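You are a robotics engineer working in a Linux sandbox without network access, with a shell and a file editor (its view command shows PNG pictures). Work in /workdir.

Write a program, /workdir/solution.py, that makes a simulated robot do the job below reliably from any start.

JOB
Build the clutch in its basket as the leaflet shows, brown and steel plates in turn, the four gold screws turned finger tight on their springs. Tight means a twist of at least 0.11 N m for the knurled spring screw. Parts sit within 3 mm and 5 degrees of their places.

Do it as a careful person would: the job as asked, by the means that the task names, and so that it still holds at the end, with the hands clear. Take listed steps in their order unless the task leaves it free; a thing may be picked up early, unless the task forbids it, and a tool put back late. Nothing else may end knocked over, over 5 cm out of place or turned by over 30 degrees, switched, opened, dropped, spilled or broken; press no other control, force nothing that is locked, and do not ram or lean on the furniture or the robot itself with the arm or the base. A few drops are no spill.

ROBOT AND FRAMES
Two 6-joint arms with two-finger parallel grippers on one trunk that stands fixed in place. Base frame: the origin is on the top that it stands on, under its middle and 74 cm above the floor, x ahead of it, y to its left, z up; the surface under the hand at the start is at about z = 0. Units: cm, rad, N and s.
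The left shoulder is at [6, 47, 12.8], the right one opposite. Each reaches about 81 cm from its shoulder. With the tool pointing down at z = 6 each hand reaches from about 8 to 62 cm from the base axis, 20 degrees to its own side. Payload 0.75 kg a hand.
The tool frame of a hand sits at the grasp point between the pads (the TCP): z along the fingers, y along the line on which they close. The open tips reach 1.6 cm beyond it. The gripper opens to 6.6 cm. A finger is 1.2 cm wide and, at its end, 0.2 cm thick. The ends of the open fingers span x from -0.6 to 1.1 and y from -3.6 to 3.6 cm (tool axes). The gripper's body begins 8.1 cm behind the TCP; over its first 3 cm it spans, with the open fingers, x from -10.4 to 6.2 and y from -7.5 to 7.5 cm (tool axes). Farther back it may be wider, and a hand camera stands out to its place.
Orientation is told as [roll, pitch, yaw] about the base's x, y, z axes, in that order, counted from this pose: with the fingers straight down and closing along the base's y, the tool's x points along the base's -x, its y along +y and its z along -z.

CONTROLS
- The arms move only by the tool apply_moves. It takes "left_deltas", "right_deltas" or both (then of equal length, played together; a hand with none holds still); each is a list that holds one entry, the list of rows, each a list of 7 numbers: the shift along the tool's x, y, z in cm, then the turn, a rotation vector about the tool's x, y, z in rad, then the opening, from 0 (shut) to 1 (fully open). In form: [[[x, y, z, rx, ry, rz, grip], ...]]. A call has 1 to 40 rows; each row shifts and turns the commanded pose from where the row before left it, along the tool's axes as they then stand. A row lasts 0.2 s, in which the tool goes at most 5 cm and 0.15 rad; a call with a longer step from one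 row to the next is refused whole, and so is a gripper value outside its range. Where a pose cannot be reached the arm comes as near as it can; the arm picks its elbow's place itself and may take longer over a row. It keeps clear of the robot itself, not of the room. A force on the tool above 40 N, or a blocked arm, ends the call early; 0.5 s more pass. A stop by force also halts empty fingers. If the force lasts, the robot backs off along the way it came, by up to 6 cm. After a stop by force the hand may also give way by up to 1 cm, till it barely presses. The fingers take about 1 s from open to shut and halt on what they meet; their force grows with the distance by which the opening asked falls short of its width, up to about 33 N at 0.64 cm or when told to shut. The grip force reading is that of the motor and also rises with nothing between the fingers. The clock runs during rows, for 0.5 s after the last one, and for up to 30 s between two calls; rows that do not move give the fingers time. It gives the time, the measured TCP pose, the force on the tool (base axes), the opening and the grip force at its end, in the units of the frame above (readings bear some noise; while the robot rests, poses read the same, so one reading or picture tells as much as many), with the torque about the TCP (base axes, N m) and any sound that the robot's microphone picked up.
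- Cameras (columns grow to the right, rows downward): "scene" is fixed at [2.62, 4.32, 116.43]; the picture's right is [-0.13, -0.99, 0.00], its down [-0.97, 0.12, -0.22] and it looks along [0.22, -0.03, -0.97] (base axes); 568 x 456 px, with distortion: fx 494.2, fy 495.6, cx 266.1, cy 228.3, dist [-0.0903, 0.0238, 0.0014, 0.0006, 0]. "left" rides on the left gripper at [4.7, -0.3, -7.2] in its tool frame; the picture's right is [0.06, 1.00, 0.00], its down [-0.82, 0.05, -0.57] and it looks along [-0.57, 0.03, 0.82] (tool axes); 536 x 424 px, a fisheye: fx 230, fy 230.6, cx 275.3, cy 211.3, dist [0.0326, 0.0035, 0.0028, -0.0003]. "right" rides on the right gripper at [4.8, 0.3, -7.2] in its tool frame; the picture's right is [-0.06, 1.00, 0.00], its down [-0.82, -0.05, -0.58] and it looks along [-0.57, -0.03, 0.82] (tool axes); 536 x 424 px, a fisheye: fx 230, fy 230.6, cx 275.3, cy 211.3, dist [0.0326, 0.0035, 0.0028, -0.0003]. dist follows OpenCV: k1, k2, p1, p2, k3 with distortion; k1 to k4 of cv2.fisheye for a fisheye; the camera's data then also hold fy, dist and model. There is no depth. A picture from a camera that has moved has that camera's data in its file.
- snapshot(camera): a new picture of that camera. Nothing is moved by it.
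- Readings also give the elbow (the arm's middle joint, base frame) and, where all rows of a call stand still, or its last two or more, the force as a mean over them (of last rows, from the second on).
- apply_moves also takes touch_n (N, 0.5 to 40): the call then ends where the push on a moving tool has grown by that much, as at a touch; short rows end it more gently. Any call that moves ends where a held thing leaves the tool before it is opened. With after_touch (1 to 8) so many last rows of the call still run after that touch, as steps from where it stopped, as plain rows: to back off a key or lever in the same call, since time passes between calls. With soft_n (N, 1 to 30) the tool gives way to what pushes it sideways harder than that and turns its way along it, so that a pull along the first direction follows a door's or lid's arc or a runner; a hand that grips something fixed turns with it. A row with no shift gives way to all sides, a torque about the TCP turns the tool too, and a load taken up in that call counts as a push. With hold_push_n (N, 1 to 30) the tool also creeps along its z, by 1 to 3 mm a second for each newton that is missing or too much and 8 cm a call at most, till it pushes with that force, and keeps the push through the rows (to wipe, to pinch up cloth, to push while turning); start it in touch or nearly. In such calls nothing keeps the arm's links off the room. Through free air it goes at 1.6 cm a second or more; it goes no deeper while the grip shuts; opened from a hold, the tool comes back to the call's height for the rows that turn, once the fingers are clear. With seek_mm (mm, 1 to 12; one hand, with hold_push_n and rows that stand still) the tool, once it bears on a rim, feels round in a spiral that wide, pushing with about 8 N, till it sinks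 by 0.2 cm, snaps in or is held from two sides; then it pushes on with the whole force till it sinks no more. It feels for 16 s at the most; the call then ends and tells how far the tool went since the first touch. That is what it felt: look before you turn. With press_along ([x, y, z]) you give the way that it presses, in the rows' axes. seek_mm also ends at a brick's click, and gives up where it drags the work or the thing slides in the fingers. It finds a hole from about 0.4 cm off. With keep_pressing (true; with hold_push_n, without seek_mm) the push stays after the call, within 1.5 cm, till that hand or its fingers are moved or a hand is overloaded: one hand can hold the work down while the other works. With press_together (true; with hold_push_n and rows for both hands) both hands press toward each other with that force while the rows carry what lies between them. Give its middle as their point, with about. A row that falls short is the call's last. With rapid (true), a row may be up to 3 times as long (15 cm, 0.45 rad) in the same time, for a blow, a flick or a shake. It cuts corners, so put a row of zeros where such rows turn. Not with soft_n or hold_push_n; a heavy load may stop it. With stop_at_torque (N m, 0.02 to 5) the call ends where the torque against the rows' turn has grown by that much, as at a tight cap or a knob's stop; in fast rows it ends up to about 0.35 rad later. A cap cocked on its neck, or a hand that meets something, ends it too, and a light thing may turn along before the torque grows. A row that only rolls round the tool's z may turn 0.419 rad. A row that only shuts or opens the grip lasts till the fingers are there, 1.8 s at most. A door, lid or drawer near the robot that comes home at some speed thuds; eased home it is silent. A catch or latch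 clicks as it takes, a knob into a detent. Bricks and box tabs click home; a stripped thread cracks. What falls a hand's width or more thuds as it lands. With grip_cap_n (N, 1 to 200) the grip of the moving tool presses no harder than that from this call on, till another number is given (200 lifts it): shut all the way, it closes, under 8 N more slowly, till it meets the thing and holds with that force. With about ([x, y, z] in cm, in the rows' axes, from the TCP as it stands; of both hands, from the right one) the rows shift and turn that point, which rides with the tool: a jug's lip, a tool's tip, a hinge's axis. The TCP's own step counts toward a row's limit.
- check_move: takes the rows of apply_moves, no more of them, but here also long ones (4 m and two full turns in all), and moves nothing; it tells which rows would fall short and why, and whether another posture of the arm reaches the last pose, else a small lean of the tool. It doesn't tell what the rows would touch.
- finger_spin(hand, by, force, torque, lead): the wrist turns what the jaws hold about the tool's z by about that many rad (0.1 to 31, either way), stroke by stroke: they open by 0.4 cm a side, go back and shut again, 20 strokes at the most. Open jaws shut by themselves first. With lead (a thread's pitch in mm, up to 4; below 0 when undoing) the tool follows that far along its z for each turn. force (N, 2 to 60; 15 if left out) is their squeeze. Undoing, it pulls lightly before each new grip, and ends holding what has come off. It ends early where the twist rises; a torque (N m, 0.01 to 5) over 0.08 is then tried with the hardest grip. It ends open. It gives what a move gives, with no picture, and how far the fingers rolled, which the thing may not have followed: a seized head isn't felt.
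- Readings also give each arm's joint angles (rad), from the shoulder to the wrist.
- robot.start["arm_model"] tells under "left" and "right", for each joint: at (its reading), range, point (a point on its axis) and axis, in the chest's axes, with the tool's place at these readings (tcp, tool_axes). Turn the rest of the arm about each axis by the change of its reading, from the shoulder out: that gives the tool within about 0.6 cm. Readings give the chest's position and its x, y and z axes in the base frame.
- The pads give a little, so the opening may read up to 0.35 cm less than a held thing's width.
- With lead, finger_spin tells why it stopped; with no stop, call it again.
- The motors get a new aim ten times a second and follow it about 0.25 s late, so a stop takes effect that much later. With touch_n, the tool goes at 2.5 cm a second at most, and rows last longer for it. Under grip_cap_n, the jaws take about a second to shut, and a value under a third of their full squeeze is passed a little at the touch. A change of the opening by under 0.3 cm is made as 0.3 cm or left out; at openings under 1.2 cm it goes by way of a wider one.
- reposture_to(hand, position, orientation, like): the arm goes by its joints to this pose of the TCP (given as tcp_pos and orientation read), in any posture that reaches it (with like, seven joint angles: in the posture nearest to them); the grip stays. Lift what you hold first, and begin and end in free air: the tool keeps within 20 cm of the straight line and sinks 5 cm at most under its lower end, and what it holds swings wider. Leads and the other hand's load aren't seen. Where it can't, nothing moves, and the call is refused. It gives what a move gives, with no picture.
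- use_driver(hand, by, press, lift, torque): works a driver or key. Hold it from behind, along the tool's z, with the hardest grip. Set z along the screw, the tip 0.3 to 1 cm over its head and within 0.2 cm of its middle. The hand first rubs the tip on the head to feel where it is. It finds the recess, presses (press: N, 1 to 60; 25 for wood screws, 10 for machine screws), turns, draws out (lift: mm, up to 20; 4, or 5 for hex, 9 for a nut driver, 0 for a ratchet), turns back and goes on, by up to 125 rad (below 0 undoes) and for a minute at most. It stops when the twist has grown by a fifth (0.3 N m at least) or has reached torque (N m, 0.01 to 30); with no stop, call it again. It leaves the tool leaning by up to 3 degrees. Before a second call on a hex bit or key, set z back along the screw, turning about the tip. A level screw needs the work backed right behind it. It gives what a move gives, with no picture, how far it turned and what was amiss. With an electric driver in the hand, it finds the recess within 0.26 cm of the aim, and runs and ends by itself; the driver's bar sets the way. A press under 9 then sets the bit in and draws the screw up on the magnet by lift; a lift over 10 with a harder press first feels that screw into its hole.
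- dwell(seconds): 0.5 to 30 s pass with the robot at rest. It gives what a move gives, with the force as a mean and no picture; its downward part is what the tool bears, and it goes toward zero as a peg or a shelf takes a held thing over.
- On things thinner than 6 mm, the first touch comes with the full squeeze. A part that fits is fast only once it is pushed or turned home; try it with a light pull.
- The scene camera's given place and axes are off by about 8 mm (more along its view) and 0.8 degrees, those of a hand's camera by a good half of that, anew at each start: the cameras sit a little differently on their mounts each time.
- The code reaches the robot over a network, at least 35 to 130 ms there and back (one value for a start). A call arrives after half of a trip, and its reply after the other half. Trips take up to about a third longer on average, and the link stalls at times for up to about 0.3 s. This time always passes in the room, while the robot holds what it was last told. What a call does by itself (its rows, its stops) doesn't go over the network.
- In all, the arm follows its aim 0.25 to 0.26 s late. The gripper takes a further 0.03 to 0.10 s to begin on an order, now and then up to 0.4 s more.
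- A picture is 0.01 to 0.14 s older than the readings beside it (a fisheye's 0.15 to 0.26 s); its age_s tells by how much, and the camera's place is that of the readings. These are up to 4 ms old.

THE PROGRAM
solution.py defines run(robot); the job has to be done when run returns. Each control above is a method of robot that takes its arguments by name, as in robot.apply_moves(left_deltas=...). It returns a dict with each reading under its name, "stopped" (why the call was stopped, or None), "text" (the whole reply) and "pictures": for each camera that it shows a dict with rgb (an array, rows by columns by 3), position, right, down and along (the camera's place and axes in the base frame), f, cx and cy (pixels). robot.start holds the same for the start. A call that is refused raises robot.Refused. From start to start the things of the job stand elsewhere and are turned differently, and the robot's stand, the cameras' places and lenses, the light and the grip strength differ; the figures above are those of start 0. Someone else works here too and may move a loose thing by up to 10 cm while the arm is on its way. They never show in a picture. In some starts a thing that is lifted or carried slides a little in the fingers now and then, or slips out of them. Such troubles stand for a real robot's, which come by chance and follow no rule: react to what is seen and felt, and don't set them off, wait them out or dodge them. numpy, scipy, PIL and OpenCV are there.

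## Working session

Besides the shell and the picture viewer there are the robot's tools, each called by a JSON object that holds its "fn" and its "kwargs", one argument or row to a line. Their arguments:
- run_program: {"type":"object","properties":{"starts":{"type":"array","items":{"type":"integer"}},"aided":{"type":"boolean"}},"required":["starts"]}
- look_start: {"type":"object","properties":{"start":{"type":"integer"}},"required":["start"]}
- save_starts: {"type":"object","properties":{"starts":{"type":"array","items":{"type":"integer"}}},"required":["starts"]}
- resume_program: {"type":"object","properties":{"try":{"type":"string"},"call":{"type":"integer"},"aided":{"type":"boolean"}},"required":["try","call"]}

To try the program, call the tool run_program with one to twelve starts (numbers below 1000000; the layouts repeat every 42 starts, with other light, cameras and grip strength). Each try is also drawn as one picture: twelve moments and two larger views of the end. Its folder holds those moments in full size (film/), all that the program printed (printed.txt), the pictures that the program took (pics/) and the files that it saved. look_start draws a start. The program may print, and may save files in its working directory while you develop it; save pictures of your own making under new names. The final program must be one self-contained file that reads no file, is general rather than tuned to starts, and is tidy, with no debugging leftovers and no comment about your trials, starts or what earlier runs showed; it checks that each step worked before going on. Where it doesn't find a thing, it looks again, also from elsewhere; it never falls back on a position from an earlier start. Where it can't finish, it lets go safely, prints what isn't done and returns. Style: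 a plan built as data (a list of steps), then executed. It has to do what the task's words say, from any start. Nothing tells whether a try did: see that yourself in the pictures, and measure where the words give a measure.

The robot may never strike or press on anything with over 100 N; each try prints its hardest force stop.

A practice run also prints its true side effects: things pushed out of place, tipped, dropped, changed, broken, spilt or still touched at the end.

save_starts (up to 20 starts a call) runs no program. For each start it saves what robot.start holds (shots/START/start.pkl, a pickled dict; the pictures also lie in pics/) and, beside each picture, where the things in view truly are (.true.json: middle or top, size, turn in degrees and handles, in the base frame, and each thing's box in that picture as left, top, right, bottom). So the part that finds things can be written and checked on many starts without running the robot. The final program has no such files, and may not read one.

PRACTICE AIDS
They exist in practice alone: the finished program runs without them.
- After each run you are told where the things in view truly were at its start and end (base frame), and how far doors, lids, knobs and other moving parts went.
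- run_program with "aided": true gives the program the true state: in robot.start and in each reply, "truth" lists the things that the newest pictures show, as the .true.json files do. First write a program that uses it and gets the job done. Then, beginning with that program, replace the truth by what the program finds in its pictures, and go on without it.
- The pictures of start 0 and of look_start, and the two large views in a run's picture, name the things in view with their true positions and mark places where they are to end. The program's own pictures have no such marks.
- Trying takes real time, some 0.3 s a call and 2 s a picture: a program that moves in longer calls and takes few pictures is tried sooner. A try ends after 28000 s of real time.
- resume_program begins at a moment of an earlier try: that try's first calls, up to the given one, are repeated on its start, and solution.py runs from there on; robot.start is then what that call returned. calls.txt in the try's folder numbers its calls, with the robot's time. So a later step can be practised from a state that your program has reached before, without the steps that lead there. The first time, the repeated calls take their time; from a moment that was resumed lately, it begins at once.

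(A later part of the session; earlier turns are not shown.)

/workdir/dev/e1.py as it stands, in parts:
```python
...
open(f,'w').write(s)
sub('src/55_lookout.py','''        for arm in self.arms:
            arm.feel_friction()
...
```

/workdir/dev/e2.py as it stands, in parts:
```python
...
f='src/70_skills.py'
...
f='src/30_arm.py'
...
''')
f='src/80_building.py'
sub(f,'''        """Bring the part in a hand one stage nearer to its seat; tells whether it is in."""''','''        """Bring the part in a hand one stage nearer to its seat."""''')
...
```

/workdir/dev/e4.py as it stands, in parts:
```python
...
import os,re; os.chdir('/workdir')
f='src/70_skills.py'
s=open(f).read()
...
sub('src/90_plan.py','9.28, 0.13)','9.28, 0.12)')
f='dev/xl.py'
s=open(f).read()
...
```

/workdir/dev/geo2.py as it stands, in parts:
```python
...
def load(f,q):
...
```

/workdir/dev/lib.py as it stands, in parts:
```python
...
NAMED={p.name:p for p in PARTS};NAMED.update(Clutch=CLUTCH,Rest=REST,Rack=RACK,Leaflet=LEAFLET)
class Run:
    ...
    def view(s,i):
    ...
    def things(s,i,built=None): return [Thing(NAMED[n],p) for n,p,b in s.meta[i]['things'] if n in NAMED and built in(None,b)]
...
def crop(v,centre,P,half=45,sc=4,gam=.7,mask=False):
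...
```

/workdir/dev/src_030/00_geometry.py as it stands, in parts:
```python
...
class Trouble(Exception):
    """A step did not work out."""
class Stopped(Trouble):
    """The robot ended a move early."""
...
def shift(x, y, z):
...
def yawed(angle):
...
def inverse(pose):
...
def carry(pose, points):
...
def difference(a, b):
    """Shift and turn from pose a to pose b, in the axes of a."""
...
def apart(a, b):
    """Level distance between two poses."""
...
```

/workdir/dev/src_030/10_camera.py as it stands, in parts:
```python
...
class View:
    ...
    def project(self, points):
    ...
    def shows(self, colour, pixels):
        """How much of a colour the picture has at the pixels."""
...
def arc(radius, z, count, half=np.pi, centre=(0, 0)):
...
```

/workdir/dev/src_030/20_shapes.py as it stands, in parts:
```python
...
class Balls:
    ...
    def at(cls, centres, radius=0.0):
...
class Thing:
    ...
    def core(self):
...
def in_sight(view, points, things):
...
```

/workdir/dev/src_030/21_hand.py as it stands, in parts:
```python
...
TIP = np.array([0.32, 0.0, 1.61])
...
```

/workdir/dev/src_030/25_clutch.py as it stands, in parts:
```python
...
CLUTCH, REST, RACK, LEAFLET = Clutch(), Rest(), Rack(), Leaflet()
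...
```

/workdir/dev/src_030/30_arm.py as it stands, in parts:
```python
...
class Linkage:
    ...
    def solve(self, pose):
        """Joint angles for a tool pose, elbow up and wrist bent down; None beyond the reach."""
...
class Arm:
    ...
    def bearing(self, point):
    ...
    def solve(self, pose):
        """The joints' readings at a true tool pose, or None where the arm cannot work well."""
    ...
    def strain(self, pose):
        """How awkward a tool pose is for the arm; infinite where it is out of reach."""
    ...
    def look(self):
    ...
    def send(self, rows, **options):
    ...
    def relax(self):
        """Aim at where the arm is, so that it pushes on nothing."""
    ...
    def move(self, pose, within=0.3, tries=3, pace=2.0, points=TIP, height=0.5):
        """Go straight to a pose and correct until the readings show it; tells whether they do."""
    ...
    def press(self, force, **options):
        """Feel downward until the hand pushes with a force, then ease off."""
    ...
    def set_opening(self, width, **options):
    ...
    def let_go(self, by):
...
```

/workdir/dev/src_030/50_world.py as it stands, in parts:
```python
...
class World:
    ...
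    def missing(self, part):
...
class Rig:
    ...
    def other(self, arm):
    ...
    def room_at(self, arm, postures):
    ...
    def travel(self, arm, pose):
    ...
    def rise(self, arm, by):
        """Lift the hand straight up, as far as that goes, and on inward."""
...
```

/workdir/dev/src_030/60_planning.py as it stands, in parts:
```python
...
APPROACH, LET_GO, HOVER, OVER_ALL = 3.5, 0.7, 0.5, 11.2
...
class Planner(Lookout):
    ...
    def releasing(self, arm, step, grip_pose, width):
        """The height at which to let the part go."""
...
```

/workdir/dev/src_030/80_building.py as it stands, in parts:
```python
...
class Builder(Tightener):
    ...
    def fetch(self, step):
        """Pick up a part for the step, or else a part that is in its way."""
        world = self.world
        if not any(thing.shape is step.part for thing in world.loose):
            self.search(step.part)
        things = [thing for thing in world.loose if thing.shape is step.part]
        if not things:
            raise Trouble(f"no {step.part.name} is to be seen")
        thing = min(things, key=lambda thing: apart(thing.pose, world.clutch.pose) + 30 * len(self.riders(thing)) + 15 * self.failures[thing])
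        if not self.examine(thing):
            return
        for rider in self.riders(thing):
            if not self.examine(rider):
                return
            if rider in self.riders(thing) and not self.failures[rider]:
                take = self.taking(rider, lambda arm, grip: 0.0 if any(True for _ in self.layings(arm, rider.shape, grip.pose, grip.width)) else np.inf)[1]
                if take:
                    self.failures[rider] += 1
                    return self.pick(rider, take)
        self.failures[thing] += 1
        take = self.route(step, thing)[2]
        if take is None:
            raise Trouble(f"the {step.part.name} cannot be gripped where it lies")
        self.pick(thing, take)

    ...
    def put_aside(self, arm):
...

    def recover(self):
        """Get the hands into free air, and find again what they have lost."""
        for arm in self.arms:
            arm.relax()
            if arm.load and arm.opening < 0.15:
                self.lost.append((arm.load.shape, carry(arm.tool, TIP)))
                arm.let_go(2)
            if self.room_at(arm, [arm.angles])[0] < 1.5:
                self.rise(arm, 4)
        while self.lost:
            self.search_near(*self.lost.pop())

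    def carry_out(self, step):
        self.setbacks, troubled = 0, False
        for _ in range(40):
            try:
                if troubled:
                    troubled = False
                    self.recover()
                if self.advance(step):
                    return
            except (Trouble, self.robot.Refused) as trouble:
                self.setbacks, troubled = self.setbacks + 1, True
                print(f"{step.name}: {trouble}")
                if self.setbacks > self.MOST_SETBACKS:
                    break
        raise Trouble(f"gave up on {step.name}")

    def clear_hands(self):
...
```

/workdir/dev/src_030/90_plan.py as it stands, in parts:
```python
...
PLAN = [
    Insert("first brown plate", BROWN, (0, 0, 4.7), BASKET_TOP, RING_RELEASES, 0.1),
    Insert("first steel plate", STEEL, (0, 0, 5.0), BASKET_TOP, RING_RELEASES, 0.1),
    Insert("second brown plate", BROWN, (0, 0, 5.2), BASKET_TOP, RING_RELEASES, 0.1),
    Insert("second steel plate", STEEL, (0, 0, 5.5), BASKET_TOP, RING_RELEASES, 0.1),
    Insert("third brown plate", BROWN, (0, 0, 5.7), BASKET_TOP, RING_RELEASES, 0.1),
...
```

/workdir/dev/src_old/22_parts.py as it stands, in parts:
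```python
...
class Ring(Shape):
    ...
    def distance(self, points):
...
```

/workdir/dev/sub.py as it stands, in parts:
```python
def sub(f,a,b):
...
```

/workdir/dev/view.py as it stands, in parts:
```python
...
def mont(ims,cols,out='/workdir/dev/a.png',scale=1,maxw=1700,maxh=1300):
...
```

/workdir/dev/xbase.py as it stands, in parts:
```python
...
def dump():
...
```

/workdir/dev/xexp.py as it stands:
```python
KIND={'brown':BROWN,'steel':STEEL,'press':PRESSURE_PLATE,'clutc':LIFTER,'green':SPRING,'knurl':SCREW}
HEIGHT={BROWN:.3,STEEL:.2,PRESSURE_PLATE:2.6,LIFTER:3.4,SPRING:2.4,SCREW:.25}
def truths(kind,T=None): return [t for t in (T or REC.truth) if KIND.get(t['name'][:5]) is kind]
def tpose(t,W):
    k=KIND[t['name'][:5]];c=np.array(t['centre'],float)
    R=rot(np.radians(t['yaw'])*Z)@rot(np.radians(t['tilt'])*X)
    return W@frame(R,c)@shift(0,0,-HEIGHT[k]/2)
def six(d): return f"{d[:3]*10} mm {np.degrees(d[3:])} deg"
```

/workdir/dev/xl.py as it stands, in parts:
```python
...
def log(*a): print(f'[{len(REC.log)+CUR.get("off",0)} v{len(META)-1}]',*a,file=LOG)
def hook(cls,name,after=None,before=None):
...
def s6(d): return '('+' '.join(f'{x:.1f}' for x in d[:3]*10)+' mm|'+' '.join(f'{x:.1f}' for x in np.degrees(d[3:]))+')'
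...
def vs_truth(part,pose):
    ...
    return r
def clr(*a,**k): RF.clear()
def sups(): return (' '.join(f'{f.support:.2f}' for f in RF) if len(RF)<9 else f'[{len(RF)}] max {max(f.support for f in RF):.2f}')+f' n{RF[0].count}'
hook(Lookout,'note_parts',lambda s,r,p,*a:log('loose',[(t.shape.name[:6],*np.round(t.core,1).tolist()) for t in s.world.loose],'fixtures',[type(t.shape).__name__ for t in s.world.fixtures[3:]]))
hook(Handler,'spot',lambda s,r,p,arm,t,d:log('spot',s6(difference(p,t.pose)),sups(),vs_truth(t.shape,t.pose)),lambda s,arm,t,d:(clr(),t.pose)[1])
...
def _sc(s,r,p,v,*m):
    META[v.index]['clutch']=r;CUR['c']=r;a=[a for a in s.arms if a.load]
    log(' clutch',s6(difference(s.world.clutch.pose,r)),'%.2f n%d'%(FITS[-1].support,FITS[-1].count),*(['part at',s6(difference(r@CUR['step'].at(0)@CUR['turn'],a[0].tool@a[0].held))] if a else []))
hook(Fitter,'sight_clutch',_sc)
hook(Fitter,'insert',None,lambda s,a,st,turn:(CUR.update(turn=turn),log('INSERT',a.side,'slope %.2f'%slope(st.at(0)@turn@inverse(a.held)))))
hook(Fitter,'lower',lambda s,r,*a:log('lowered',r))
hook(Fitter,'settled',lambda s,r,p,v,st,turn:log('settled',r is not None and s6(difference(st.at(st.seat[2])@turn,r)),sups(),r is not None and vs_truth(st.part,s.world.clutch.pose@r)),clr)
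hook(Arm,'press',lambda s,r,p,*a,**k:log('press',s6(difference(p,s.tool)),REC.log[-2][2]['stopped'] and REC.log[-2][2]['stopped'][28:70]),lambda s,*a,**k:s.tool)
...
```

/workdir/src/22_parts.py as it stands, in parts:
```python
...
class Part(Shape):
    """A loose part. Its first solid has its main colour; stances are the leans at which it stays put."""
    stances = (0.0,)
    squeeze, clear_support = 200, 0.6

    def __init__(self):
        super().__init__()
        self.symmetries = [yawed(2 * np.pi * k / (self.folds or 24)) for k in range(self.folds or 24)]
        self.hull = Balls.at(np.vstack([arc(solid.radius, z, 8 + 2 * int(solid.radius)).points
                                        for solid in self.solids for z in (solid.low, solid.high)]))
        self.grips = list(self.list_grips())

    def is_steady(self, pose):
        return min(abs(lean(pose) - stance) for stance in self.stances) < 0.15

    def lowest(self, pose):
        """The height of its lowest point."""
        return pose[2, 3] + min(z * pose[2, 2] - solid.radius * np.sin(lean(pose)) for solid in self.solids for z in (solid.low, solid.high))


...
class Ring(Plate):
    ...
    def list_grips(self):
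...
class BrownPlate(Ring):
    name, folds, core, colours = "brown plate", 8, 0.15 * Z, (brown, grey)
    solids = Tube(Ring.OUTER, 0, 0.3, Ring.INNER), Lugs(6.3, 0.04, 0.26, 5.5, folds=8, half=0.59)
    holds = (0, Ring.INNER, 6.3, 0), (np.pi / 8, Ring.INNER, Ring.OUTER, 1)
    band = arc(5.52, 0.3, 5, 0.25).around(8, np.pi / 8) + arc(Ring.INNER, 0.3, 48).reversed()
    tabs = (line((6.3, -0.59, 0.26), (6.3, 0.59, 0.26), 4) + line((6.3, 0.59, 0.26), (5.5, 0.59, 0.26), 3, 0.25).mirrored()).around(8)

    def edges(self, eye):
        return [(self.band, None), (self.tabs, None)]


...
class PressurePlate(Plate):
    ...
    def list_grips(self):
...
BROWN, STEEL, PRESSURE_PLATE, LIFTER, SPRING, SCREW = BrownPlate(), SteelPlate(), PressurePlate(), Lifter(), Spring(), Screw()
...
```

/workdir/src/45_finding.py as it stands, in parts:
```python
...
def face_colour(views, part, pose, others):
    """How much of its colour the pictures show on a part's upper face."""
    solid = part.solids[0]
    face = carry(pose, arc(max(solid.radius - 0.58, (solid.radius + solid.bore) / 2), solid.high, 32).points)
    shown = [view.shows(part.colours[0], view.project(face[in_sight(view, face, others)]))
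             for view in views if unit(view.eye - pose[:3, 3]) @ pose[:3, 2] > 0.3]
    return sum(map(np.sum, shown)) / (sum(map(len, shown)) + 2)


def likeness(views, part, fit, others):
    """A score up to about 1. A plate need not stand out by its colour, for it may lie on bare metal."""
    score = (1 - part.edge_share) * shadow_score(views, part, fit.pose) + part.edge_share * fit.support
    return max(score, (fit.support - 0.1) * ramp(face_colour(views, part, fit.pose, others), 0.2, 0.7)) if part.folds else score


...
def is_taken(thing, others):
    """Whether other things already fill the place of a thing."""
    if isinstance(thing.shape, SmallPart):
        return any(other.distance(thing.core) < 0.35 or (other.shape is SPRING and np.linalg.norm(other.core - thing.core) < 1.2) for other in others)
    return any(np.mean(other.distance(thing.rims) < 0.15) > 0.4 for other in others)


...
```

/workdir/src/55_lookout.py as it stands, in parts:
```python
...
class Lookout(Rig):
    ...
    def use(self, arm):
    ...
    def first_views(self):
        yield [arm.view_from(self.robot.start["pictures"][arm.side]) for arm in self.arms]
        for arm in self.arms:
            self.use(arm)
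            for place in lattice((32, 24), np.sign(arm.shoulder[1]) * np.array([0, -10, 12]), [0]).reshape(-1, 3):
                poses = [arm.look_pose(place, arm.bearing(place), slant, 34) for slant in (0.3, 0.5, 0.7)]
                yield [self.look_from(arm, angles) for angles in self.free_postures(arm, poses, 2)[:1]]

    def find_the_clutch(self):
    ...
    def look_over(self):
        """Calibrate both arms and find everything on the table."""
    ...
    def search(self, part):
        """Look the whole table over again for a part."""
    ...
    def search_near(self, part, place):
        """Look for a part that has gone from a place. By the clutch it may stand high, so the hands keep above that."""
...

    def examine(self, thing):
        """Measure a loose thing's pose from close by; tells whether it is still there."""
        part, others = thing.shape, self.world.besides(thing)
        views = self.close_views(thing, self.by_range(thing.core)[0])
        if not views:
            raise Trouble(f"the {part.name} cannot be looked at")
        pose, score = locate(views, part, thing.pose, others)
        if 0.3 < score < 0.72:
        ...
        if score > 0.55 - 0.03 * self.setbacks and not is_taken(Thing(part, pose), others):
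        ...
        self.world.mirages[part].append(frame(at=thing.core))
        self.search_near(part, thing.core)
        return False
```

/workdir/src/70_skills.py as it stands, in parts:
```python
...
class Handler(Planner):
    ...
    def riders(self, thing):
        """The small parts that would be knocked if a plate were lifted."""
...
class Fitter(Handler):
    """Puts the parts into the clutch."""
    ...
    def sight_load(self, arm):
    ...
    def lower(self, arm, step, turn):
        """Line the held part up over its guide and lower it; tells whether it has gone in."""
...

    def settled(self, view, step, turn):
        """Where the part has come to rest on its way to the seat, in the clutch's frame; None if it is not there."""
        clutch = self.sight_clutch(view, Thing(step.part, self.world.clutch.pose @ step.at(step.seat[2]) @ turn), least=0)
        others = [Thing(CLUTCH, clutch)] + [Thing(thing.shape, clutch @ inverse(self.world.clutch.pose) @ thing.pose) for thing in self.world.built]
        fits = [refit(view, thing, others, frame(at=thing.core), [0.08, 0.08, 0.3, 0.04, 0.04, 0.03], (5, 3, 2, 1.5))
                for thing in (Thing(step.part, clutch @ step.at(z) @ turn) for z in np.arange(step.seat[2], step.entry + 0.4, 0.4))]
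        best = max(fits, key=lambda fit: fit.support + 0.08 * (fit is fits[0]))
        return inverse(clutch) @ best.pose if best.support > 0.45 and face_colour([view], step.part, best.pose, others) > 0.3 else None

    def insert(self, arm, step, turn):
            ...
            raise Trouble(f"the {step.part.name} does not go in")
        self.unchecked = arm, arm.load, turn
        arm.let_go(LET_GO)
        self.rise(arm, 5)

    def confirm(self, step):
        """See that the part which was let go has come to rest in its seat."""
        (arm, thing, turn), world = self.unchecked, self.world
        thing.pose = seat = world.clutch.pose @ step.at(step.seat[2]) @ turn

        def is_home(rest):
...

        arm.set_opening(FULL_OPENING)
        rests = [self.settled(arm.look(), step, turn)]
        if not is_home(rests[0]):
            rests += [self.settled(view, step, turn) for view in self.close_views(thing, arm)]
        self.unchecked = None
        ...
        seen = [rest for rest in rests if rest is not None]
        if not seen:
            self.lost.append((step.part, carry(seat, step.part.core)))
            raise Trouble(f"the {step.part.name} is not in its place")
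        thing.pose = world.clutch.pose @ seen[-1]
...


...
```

```bash
cd /workdir/dev; cat > t.py <<'E'
from lib import *
ims=[]
for d in ['030_start16','027_start35','030_start18']:
    R=Run(d);out=[]
    for i,m in enumerate(R.meta):
        if m['load'] is None and 'clutch' in m and 'fits' in m and m['fits'][0][0][:3]=='bro':
            n,_,pose,sup=max(m['fits'],key=lambda f:f[3]+.08*(f is m['fits'][0]));part=NAMED[n];v=R.view(i);c=m['clutch']
            others=[Thing(CLUTCH,c)]+[Thing(t.shape,c@inverse(R.clutch)@t.pose) for t in R.things(i,True)]
            out.append('%.2f/%.2f'%(face_colour([v],part,pose,others),face_colour([v],STEEL,pose@shift(0,0,.3),others)))
            if len(out)==1:
                P=carry(pose,arc(4.92,.3,32).points);P=P[in_sight(v,P,others)];s=v.shows(brown,v.project(P))>.5
                ims.append(crop(v,pose[:3,3],[P[s],P[~s]],80,3))
    print(d,out)
mont(ims,3)
E
python t.py
```

```text
030_start16 ['0.49/0.26', '0.78/0.12', '0.87/0.07']
027_start35 ['0.50/0.17', '0.75/0.13', '0.81/0.11']
030_start18 ['0.56/0.22', '0.72/0.17', '0.80/0.15']
```

View /workdir/dev/a.png

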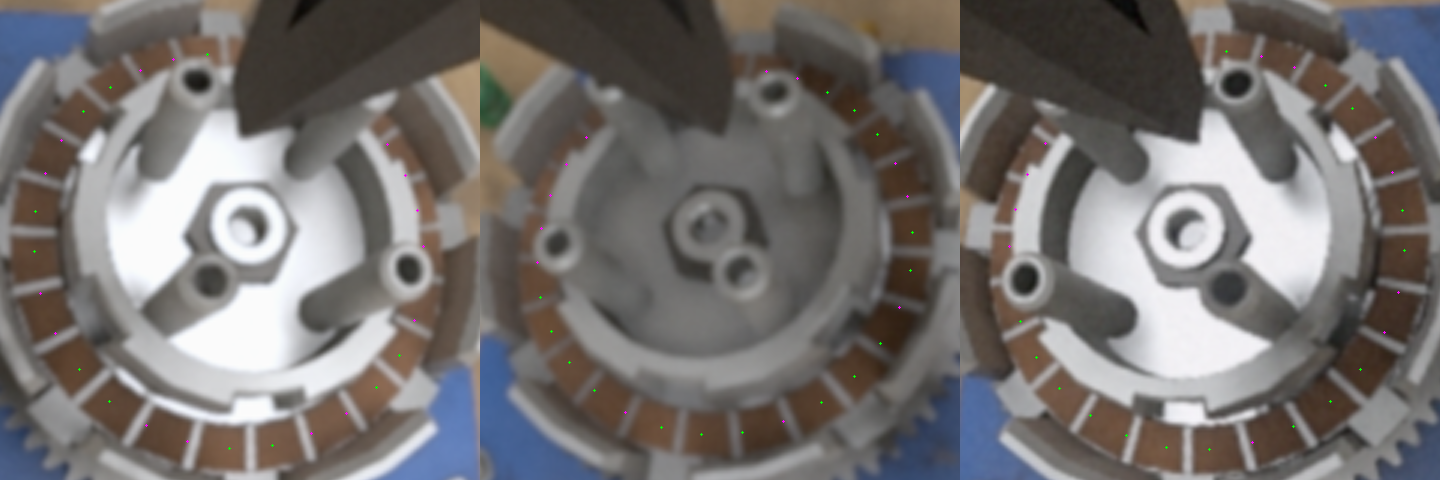

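```bash
cd /workdir/dev; cat > e.py <<'E'
from sub import sub
sub('src/45_finding.py','''    """How much of its colour the pictures show on a part's upper face."""''','''    """How much of its usual colour the pictures show on a part's upper face."""''')
sub('src/45_finding.py','solid.high, 32).points)\n    shown','solid.high, 37).points)\n    shown')
sub('src/45_finding.py','''(sum(map(len, shown)) + 2)''','''(part.coloured * sum(map(len, shown)) + 1)''')
sub('src/45_finding.py','''others), 0.2, 0.7))''','''others), 0.3, 0.8))''')
sub('src/22_parts.py','''    squeeze, clear_support = 200, 0.6
''','''    squeeze, clear_support, coloured = 200, 0.6, 1.0
''')
sub('src/22_parts.py','''    name, folds, core, colours = "brown plate", 8, 0.15 * Z, (brown, grey)''','''    name, folds, core, colours, coloured = "brown plate", 8, 0.15 * Z, (brown, grey), 0.65''')
sub('src/70_skills.py','best.pose, others) > 0.3 else','best.pose, others) > 0.5 else')
sub('src/70_skills.py','''            self.lost.append((step.part, carry(seat, step.part.core)))
''','''            self.lost.append((step.part, seat[:3, 3]))
''')
sub('src/70_skills.py','''        self.unchecked = arm, arm.load, turn
''','''        self.unchecked = arm, arm.load
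''')
sub('src/70_skills.py','''        (arm, thing, turn), world = self.unchecked, self.world
        thing.pose = seat = world.clutch.pose @ step.at(step.seat[2]) @ turn
''','''        (arm, thing), world = self.unchecked, self.world
        thing.pose = seat = world.clutch.pose @ step.at(step.seat[2])
''')
sub('src/70_skills.py','''self.settled(arm.look(), step, turn)''','''self.settled(arm.look(), step)''')
sub('src/70_skills.py','''self.settled(view, step, turn) for view''','''self.settled(view, step) for view''')
sub('src/70_skills.py','''    def settled(self, view, step, turn):''','''    def settled(self, view, step):''')
sub('src/70_skills.py','''step.at(step.seat[2]) @ turn), least=0)''','''step.at(step.seat[2])), least=0)''')
sub('src/70_skills.py','''Thing(step.part, clutch @ step.at(z) @ turn) for z''','''Thing(step.part, clutch @ step.at(z)) for z''')
E
python e.py; grep -n "turn" ../src/70_skills.py
```

```text
86:        return [other for other in self.world.loose if isinstance(thing.shape, Plate) and isinstance(other.shape, SmallPart)
102:        return fit.pose
107:        return self.sight_clutch(view, Thing(arm.load.shape, arm.tool @ arm.held))
109:    def lower(self, arm, step, turn):
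112:            return arm.move(clutch @ step.at(z) @ turn @ inverse(arm.held), within, tries, 0.5, carry(arm.held, step.part.leads), 0.4)
119:        release = self.releasing(arm, step, turn @ inverse(arm.held), arm.opening)[1]
125:            return False
128:        off = difference(self.sight_load(arm) @ step.at(release) @ turn, arm.tool @ arm.held)
129:        return np.hypot(*off[:2]) < 0.22 and off[2] < step.slack and np.hypot(*off[3:5]) < 0.12
138:        return inverse(clutch) @ best.pose if best.support > 0.45 and face_colour([view], step.part, best.pose, others) > 0.5 else None
140:    def insert(self, arm, step, turn):
142:        self.travel(arm, self.world.clutch.pose @ step.at(step.over) @ turn @ inverse(arm.held))
144:            if self.lower(arm, step, turn):
160:            return rest is not None and rest[2, 3] < step.seat[2] + 0.3 and np.sin(lean(rest)) < 0.09
168:            return world.built.append(thing)
183:        return abs(arm.opening + 0.15 - 2 * SCREW.head.radius) < 0.12
191:                return
196:        """Take the head, turn it, let go and turn back; gives the angle made, whether it met resistance, and the twist."""
207:        return made, resisted, torque - friction
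210:        """Run a screw down its thread till it bears, then turn on with the hardest grip, the fingers slipping at the end."""
215:            axes = turn_onto(Z, clutch[:3, 2]) @ hand_axes(azimuth)
216:            return frame(axes, carry(clutch @ step.at(screw.pose[2, 3]), tips * Z)) @ frame(at=-TIP)
```

```bash
cd /workdir/dev; cat > e.py <<'E'
from sub import sub
sub('src/22_parts.py','''        self.grips = list(self.list_grips())
''','''        main = self.solids[0]
        self.face = arc(max(main.radius - 0.58, (main.radius + main.bore) / 2), main.high, 37).points
        self.grips = list(self.list_grips())
''')
sub('src/45_finding.py','''    solid = part.solids[0]
    face = carry(pose, arc(max(solid.radius - 0.58, (solid.radius + solid.bore) / 2), solid.high, 37).points)
''','''    face = carry(pose, part.face)
''')
sub('src/45_finding.py','''np.mean(other.distance(thing.rims) < 0.15) > 0.4''','''np.mean(other.distance(carry(thing.pose, thing.shape.face)) < 0.35) > 0.4''')
sub('src/55_lookout.py','''    def examine(self''','''    def find_again(self, part, place):
        """Search round a place, then the whole table, then round the clutch."""
        lacking = self.world.missing(part)
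        self.search_near(part, place)
        if self.world.missing(part) == lacking:
            self.search(part)
        if self.world.missing(part) == lacking:
            self.search_near(part, self.world.clutch.pose[:3, 3])

    def examine(self''')
sub('src/55_lookout.py','''        self.search_near(part, thing.core)
        return False''','''        self.find_again(part, thing.core)
        return False''')
s=open('/workdir/src/70_skills.py').read()
a=s.index('    def lower(self');b=s.index('    def settled(')
s=s[:a]+'''    def lower(self, arm, step):
        """Line the held part up over its guide and lower it; tells whether it has gone in."""
        def go(z, within, tries):
            return arm.move(clutch @ step.at(z) @ inverse(arm.held), within, tries, 0.5, carry(arm.held, step.part.leads), 0.4)

        def height():
            return (inverse(clutch) @ arm.tool @ arm.held)[2, 3]

        for _ in range(7):
            clutch = self.sight_load(arm)
            if go(step.entry + HOVER, step.play, 0):
                break
            go(step.entry + HOVER, 0.8 * step.play, 6)
        release = self.releasing(arm, step, inverse(arm.held), arm.opening)[1]
        if release is None:
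            raise Trouble(f"the {step.part.name} sits badly in the fingers")
        if not go(max(release, step.entry - 0.45), 0.14, 2) and release < step.entry - 0.45 or step.part is SCREW:
            arm.press(6, seek_mm=3)
        if height() > step.entry - 0.2 > release + 0.2:
            return False
        if height() > release + 0.2 and step.part is not SCREW:
            go(release, 0.15, 2)
        off = difference(self.sight_load(arm) @ step.at(release), arm.tool @ arm.held)
        return np.hypot(*off[:2]) < 0.22 and off[2] < step.slack and np.hypot(*off[3:5]) < 0.12

'''+s[b:]
open('/workdir/src/70_skills.py','w').write(s)
sub('src/70_skills.py','''        self.use(arm)
        self.travel(arm, self.world.clutch.pose @ step.at(step.over) @ turn @ inverse(arm.held))
        for _ in range(3):
            if self.lower(arm, step, turn):
''','''        arm.held, arm.grasped = arm.held @ inverse(turn), arm.grasped @ inverse(turn)
        self.use(arm)
        self.travel(arm, self.world.clutch.pose @ step.at(step.over) @ inverse(arm.held))
        for _ in range(3):
            if self.lower(arm, step):
''')
sub('src/70_skills.py','''        if not seen:
            self.lost''','''        if not seen or isinstance(step.part, Plate):
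            self.lost''')
sub('src/80_building.py','''            self.search(step.part)
''','''            self.find_again(step.part, world.clutch.pose[:3, 3])
''')
sub('src/80_building.py','''        thing = min(things, key=lambda thing: apart(thing.pose, world.clutch.pose) + 30 * len(self.riders(thing)) + 15 * self.failures[thing])
''','''        on_top = [thing for thing in things if thing.core[2] > 3]
        thing = min(on_top or things, key=lambda thing: apart(thing.pose, world.clutch.pose) + 30 * len(self.riders(thing)) + 15 * self.failures[thing])
''')
sub('src/80_building.py','''    def recover(self):
        """Get the hands into free air, and find again what they have lost."""
        for arm in self.arms:
            arm.relax()
            if arm.load and arm.opening < 0.15:
                self.lost.append((arm.load.shape, carry(arm.tool, TIP)))
                arm.let_go(2)
            if self.room_at(arm, [arm.angles])[0] < 1.5:
                self.rise(arm, 4)
        while self.lost:
            self.search_near(*self.lost.pop())
''','''    def recover(self, step):
        """Get the hands into free air, and find again what they have lost; it may have dropped into its seat."""
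        for arm in self.arms:
            arm.relax()
            if arm.load and arm.opening < 0.15:
                arm.load.pose = arm.tool @ arm.held
                if arm.load.shape is step.part and apart(arm.load.pose, self.world.clutch.pose @ step.at(0)) < 5:
                    self.unchecked = arm, arm.load
                else:
                    self.lost.append((arm.load.shape, arm.load.core))
                arm.let_go(2)
            if self.room_at(arm, [arm.angles])[0] < 1.5:
                self.rise(arm, 4)
        while self.lost:
            self.find_again(*self.lost[-1])
            self.lost.pop()
''')
sub('src/80_building.py','self.recover()','self.recover(step)')
sub('dev/xl.py','''r@CUR['step'].at(0)@CUR['turn']''','''r@CUR['step'].at(0)''')
sub('dev/xl.py','''hook(Fitter,'sight_clutch',_sc)''','''hook(Fitter,'sight_clutch',lambda s,r,p,v,*m,**k:_sc(s,r,p,v))''')
sub('dev/xl.py','''lambda s,r,p,v,st,turn:log('settled',r is not None and s6(difference(st.at(st.seat[2])@turn,r))''','''lambda s,r,p,v,st:log('settled',r is not None and s6(difference(st.at(st.seat[2]),r))''')
sub('dev/xl.py','''def clr(*a''','''_ff=find_fallen
def find_fallen(views,part,low,high,others):
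    r=_ff(views,part,low,high,others);META[-1]['fallen']=(part.name,[v.index for v in views],low,high,r)
    log('fallen',part.name,len(views),'views','score %.2f'%r[1],*([] if r[0] is None else [np.round(carry(inverse(CUR['B'].world.clutch.pose)@r[0],part.core),1),vs_truth(part,r[0])]))
    return r
def clr(*a''')
sub('dev/xl.py',"""[(t.shape.name[:6],*np.round(t.core,1).tolist()) for t in s.world.loose],""","""[(t.shape.name[:6],*np.round(t.core,1).tolist()) for t in s.world.loose if t.shape in a[3]],""")
E
python e.py; cat > xdrop.py <<'E'
# ---- dev: forced drops on the way to the clutch
DROPS={0:3,1:4,6:3};ONLY=[0,1,6];FAR=11
_ins=Fitter.insert
_dice=np.random.default_rng(int(os.getcwd().split('start')[-1].split('/')[0].split('_')[0])+int(os.getcwd().split('/')[-1][:3] if os.getcwd().split('/')[-1][:3].isdigit() else 0))
def _drop(s,arm,step,turn):
    k=ALL.index(step)
    if DROPS.get(k,0)<=0:
        if k==6 and ONLY: s.put_aside(arm);raise SystemError
        return _ins(s,arm,step,turn)
    DROPS[k]-=1;s.use(arm);s.setbacks=0
    goal=s.world.clutch.pose@step.at(step.over)@turn
    for _ in range(50):
        d=FAR*_dice.random()**1.3;a=arm.bearing(goal[:3,3])+np.pi+_dice.normal()*1.0
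        pose=shift(d*np.cos(a),d*np.sin(a),0)@goal@yawed(_dice.normal()*.06*d)
        if arm.strain(pose@inverse(arm.held))<6: break
    s.travel(arm,pose@inverse(arm.held));log('DROP',step.part.name,'off %.1f'%d)
    arm.set_opening(arm.opening+1.2);arm.send([np.zeros(6)]*3);arm.move(shift(0,0,1)@arm.tool,1e-3,1) if arm.solve(shift(0,0,1)@arm.tool) is not None else 0;arm.set_opening(0)
    raise Stopped('forced drop')
Fitter.insert=_drop
ALL=list(PLAN)
def run(robot):
    B=Builder(robot,[s.part for s in PLAN if isinstance(s,Insert)])
    try:
        B.look_over()
        for k in ONLY or range(len(PLAN)): B.carry_out(PLAN[k])
    except Trouble as t: print('STOP',t)
    except SystemError: pass
    finally:
        pickle.dump(META,open('meta.pkl','wb'));B.clear_hands()
E
cd ..; python dev/build.py xbase xexp xl xdrop; cd dev; python t18.py | tail -5; python t17.py brown,steel,pressure 030_start8 030_start11 027_start10
```

```text
030_start8 bro43:0.86 e1 0/0 1s | bro50:0.84 e1 0/0 1s | bro58:0.85 e1 1/1 1s | ste67:0.91 e3 0/1 1s | bro77:0.88 e0 0/0 1s | ste86:0.93 e1 0/1 1s | ste93:0.91 e2 0/0 1s | bro101:0.89 e0 0/0 1s | pre142:0.88 e2 0/0 1s | pre149:0.87 e2 0/0 1s
030_start11 bro45:0.89 e0 0/0 1s | ste54:0.92 e1 0/0 1s | ste61:0.91 e1 0/0 1s | bro70:0.91 e1 0/0 1s | bro78:0.89 e0 0/0 1s | bro93:0.48 e7 0/10 1s | !!bro97:0.52 e8 19/4 1s
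027_start10 bro43:0.88 e0 0/0 1s | ste51:0.91 e2 9/9 1s | bro59:0.89 e0 0/0 1s | ste67:0.86 e2 2/1 1s | bro75:0.89 e0 0/0 1s | pre101:0.89 e2 0/0 1sTraceback (most recent call last):
  File "/workdir/dev/t18.py", line 3, in <module>
    for f in sorted(glob.glob('/workdir/runs/027_start%s/state*'%sys.argv[1])):
                                                                 ~~~~~~~~^^^
IndexError: list index out of range
```

{"fn": "run_program", "kwargs": {
  "starts": [2,5,12,20],
  "aided": true
}}

```text
start 2: the program ran to its end; ended at 1672 s after 825 calls; force stops 0; side effects: none; picture: runs/031_start2/film.png
truly, at the start (base frame, cm): brown friction plate middle [28.5, 19.0, 1.5], turned -90.0 degrees; steel clutch plate middle [27.0, -17.8, 1.4], turned -90.0 degrees; brown friction plate middle [28.5, 35.0, 1.5], turned -90.0 degrees; steel clutch plate middle [24.9, -36.4, 1.3], turned -93.0 degrees; brown friction plate middle [44.5, 19.0, 1.5], turned -90.0 degrees; clutch lifter middle [42.7, 7.6, 1.7], turned 70.0 degrees; pressure plate middle [45.0, 39.0, 1.3], turned -20.0 degrees; green clutch spring middle [52.2, 7.7, 1.2], turned 67.0 degrees; green clutch spring middle [41.9, -11.0, 1.2], turned -168.0 degrees; green clutch spring middle [38.3, -22.7, 1.2], turned -57.0 degrees; green clutch spring middle [52.1, -6.2, 1.2], turned -30.0 degrees; knurled spring screw middle [35.5, -19.0, 1.2], turned -135.0 degrees; knurled spring screw middle [50.5, 0.2, 1.2], turned 17.0 degrees; knurled spring screw middle [27.6, -26.8, 1.0], turned 84.0 degrees; knurled spring screw middle [48.7, -6.7, 1.2], turned -1.0 degrees; leaflet middle [65.6, -4.1, 13.3], turned -92.0 degrees
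truly, at the end (base frame, cm): brown friction plate middle [33.0, 0.0, 4.8], turned 90.0 degrees; steel clutch plate middle [32.5, 0.0, 6.6], turned 30.0 degrees; brown friction plate middle [28.5, 35.0, 1.5], turned -90.0 degrees; steel clutch plate middle [24.9, -36.4, 1.3], turned -93.0 degrees; brown friction plate middle [44.5, 19.0, 1.5], turned -90.0 degrees; clutch lifter middle [48.1, 7.1, 1.0], turned 159.0 degrees; pressure plate middle [33.1, 0.7, 9.9], turned -88.0 degrees; green clutch spring middle [52.2, 7.7, 1.2], turned 67.0 degrees; green clutch spring middle [41.9, -11.0, 1.2], turned -168.0 degrees; green clutch spring middle [38.3, -22.7, 1.2], turned -57.0 degrees; green clutch spring middle [52.1, -6.2, 1.2], turned -30.0 degrees; knurled spring screw middle [35.5, -19.0, 1.2], turned -135.0 degrees; knurled spring screw middle [50.5, 0.2, 1.2], turned 17.0 degrees; knurled spring screw middle [27.6, -26.8, 1.0], turned 84.0 degrees; knurled spring screw middle [48.7, -6.7, 1.2], turned -1.0 degrees
first brown plate: forced drop
first brown plate: the brown plate is not in its place
first brown plate: the left arm was stopped: stopped in row 7 (left hand): the held thing left the tool; the commanded pose is now the measured one
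first brown plate: forced drop
first brown plate: the brown plate is not in its place
first brown plate: forced drop
first steel plate: forced drop
first steel plate: the steel plate is not in its place
first steel plate: forced drop
pressure plate: forced drop
pressure plate: forced drop
pressure plate: the pressure plate is not in its place
pressure plate: forced drop
pressure plate: the pressure plate is not in its place
pressure plate: the pressure plate cannot be gripped where it lies
pressure plate: the pressure plate cannot be gripped where it lies
pressure plate: the pressure plate cannot be gripped where it lies
pressure plate: the pressure plate cannot be gripped where it lies
pressure plate: the pressure plate cannot be gripped where it lies
pressure plate: the pressure plate cannot be gripped where it lies
pressure plate: the pressure plate cannot be gripped where it lies
STOP gave up on pressure plate
calls 825 pics 193 cpu 10607

start 5: the program ran to its end; ended at 792 s after 453 calls; force stops 0; side effects: none; picture: runs/031_start5/film.png
truly, at the start (base frame, cm): brown friction plate middle [23.5, 19.0, 1.5], turned -90.0 degrees; steel clutch plate middle [23.5, -19.0, 1.4], turned -90.0 degrees; brown friction plate middle [23.5, 35.0, 1.5], turned -90.0 degrees; steel clutch plate middle [23.5, -35.0, 1.4], turned -90.0 degrees; brown friction plate middle [39.5, 19.0, 1.5], turned -90.0 degrees; clutch lifter middle [37.1, -11.3, 1.7], turned -76.0 degrees; pressure plate middle [40.1, 36.6, 1.3], turned -147.0 degrees; green clutch spring middle [24.6, -47.0, 1.2], turned -157.0 degrees; green clutch spring middle [36.1, -18.1, 1.2], turned 72.0 degrees; green clutch spring middle [13.8, -0.9, 1.2], turned 42.0 degrees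; green clutch spring middle [42.5, -43.1, 1.2], turned 157.0 degrees; knurled spring screw middle [25.3, -26.3, 0.9], turned 118.0 degrees; knurled spring screw middle [51.2, -41.9, 1.2], turned -85.0 degrees; knurled spring screw middle [50.8, -26.0, 1.2], turned 100.0 degrees; knurled spring screw middle [30.1, -41.8, 1.2], turned 2.0 degrees; leaflet middle [61.5, -1.2, 13.3], turned -93.0 degrees
truly, at the end (base frame, cm): brown friction plate middle [27.9, 0.0, 4.8], turned -90.0 degrees; steel clutch plate middle [28.0, 0.1, 5.0], turned -90.0 degrees; brown friction plate middle [23.5, 35.0, 1.5], turned -90.0 degrees; steel clutch plate middle [23.5, -35.0, 1.4], turned -90.0 degrees; brown friction plate middle [39.5, 19.0, 1.5], turned -90.0 degrees; clutch lifter middle [37.1, -11.3, 1.7], turned -76.0 degrees; pressure plate middle [37.7, 7.3, 3.1], turned -88.0 degrees; green clutch spring middle [24.6, -47.0, 1.2], turned -157.0 degrees; green clutch spring middle [36.1, -18.1, 1.2], turned 72.0 degrees; green clutch spring middle [13.8, -0.9, 1.2], turned 42.0 degrees; green clutch spring middle [42.5, -43.1, 1.2], turned 157.0 degrees; knurled spring screw middle [25.3, -26.3, 0.9], turned 118.0 degrees; knurled spring screw middle [51.2, -41.9, 1.2], turned -85.0 degrees; knurled spring screw middle [50.8, -26.0, 1.2], turned 100.0 degrees; knurled spring screw middle [30.1, -41.8, 1.2], turned 2.0 degrees
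first brown plate: forced drop
first brown plate: the brown plate is not in its place
first brown plate: forced drop
first brown plate: the brown plate is not in its place
first brown plate: forced drop
first brown plate: the brown plate is not in its place
first steel plate: forced drop
pressure plate: forced drop
pressure plate: forced drop
calls 453 pics 107 cpu 76

start 12: the program ran to its end; ended at 1218 s after 705 calls; force stops 0; side effects: none; picture: runs/031_start12/film.png
truly, at the start (base frame, cm): brown friction plate middle [23.5, 24.0, 1.5], turned -90.0 degrees; steel clutch plate middle [21.6, -13.9, 1.4], turned -90.0 degrees; brown friction plate middle [23.5, 40.0, 1.5], turned -90.0 degrees; steel clutch plate middle [21.9, -29.0, 1.4], turned -96.0 degrees; brown friction plate middle [39.5, 24.0, 1.5], turned -90.0 degrees; clutch lifter middle [39.9, -29.4, 1.7], turned 80.0 degrees; pressure plate middle [48.6, 38.5, 1.3], turned 100.0 degrees; green clutch spring middle [35.5, -20.1, 1.2], turned 129.0 degrees; green clutch spring middle [32.3, -12.0, 1.2], turned 112.0 degrees; green clutch spring middle [14.2, -0.1, 1.2], turned -103.0 degrees; knurled spring screw middle [29.8, -42.4, 1.2], turned -122.0 degrees; knurled spring screw middle [41.5, -38.6, 1.2], turned -126.0 degrees; knurled spring screw middle [45.3, -1.7, 1.2], turned 76.0 degrees; knurled spring screw middle [28.9, -27.9, 1.2], turned 160.0 degrees; leaflet middle [60.9, 1.6, 13.3], turned -95.0 degrees
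truly, at the end (base frame, cm): brown friction plate middle [28.0, 5.0, 4.8], turned 180.0 degrees; steel clutch plate middle [28.0, 5.0, 5.0], turned -90.0 degrees; brown friction plate middle [23.5, 40.0, 1.5], turned -90.0 degrees; steel clutch plate middle [21.9, -29.0, 1.4], turned -96.0 degrees; brown friction plate middle [39.0, 24.6, 1.5], turned -91.0 degrees; clutch lifter middle [39.9, -29.4, 1.7], turned 80.0 degrees; pressure plate middle [31.6, 25.9, 1.3], turned -70.0 degrees; green clutch spring middle [54.9, -38.7, 1.2], turned 133.0 degrees; green clutch spring middle [35.5, -20.1, 1.2], turned 129.0 degrees; green clutch spring middle [32.3, -12.0, 1.2], turned 112.0 degrees; green clutch spring middle [14.2, -0.1, 1.2], turned -103.0 degrees; knurled spring screw middle [29.8, -42.4, 1.2], turned -122.0 degrees; knurled spring screw middle [41.5, -38.6, 1.2], turned -126.0 degrees; knurled spring screw middle [45.3, -1.7, 1.2], turned 76.0 degrees; knurled spring screw middle [28.9, -27.9, 1.2], turned 160.0 degrees
first brown plate: the left arm was stopped: stopped in row 12 (left hand): the held thing left the tool; the commanded pose is now the measured one
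first brown plate: forced drop
first brown plate: forced drop
first steel plate: forced drop
first steel plate: the steel plate is not in its place
first steel plate: forced drop
first steel plate: the steel plate is not in its place
first steel plate: forced drop
pressure plate: forced drop
pressure plate: the fingers missed the pressure plate
pressure plate: the fingers missed the pressure plate
pressure plate: the fingers missed the pressure plate
pressure plate: the fingers missed the pressure plate
pressure plate: the fingers missed the pressure plate
pressure plate: the fingers missed the pressure plate
pressure plate: the fingers missed the pressure plate
pressure plate: the fingers missed the pressure plate
STOP gave up on pressure plate
calls 705 pics 154 cpu 115

start 20: the program ran to its end; ended at 2183 s after 1170 calls; force stops 0; side effects: none; picture: runs/031_start20/film.png
truly, at the start (base frame, cm): brown friction plate middle [18.5, 19.0, 1.5], turned -90.0 degrees; steel clutch plate middle [18.5, -19.9, 1.4], turned -88.0 degrees; brown friction plate middle [18.5, 35.0, 1.5], turned -90.0 degrees; steel clutch plate middle [25.8, -40.0, 0.8], turned -78.0 degrees; brown friction plate middle [34.5, 19.0, 1.5], turned -90.0 degrees; clutch lifter middle [37.3, 6.2, 1.7], turned -96.0 degrees; pressure plate middle [41.3, 37.5, 1.3], turned 27.0 degrees; green clutch spring middle [36.8, -0.1, 1.2], turned -61.0 degrees; green clutch spring middle [41.4, -9.8, 1.2], turned 137.0 degrees; green clutch spring middle [42.1, -25.3, 1.2], turned 63.0 degrees; green clutch spring middle [35.8, -9.0, 1.2], turned -82.0 degrees; knurled spring screw middle [12.2, -8.7, 0.9], turned -101.0 degrees; knurled spring screw middle [18.4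, -37.7, 1.5], turned -147.0 degrees; knurled spring screw middle [16.1, -17.8, 2.3], turned 12.0 degrees; knurled spring screw middle [43.0, -0.4, 1.2], turned 99.0 degrees; leaflet middle [55.9, 0.8, 13.3], turned -89.0 degrees
truly, at the end (base frame, cm): brown friction plate middle [23.1, 0.1, 4.8], turned -180.0 degrees; steel clutch plate middle [22.7, 0.9, 7.0], turned 143.0 degrees; brown friction plate middle [18.5, 35.0, 1.5], turned -90.0 degrees; steel clutch plate middle [18.5, -4.1, 5.2], turned 58.0 degrees; brown friction plate middle [34.6, 19.1, 1.5], turned -91.0 degrees; clutch lifter middle [43.9, 10.0, 1.0], turned -53.0 degrees; pressure plate middle [41.3, 37.5, 1.3], turned 27.0 degrees; green clutch spring middle [37.3, 2.4, 0.9], turned -15.0 degrees; green clutch spring middle [41.4, -9.8, 1.2], turned 137.0 degrees; green clutch spring middle [42.1, -25.3, 1.2], turned 63.0 degrees; green clutch spring middle [36.0, -9.4, 1.2], turned -85.0 degrees; knurled spring screw middle [12.9, -6.1, 0.9], turned 54.0 degrees; knurled spring screw middle [18.4, -37.7, 1.5], turned -147.0 degrees; knurled spring screw middle [13.5, -16.6, 1.0], turned -94.0 degrees; knurled spring screw middle [9.0, 8.9, 1.2], turned -141.0 degrees
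first brown plate: forced drop
first brown plate: forced drop
first brown plate: the brown plate is not in its place
first brown plate: forced drop
first steel plate: forced drop
first steel plate: the steel plate is not in its place
first steel plate: the fingers missed the screw
first steel plate: forced drop
first steel plate: the steel plate is not in its place
first steel plate: forced drop
first steel plate: forced drop
first steel plate: the steel plate is not in its place
first steel plate: the steel plate is not in its place
first steel plate: the steel plate is not in its place
first steel plate: the fingers missed the steel plate
first steel plate: the steel plate is not in its place
first steel plate: the right arm was stopped: stopped in row 10 (right hand): the held thing left the tool; the commanded pose is now the measured one
first steel plate: the steel plate is not in its place
first steel plate: the left arm was stopped: stopped in row 10 (left hand): the held thing left the tool; the commanded pose is now the measured one
STOP gave up on first steel plate
clearing the left hand: there is no place for the steel plate
calls 1170 pics 283 cpu 250
```

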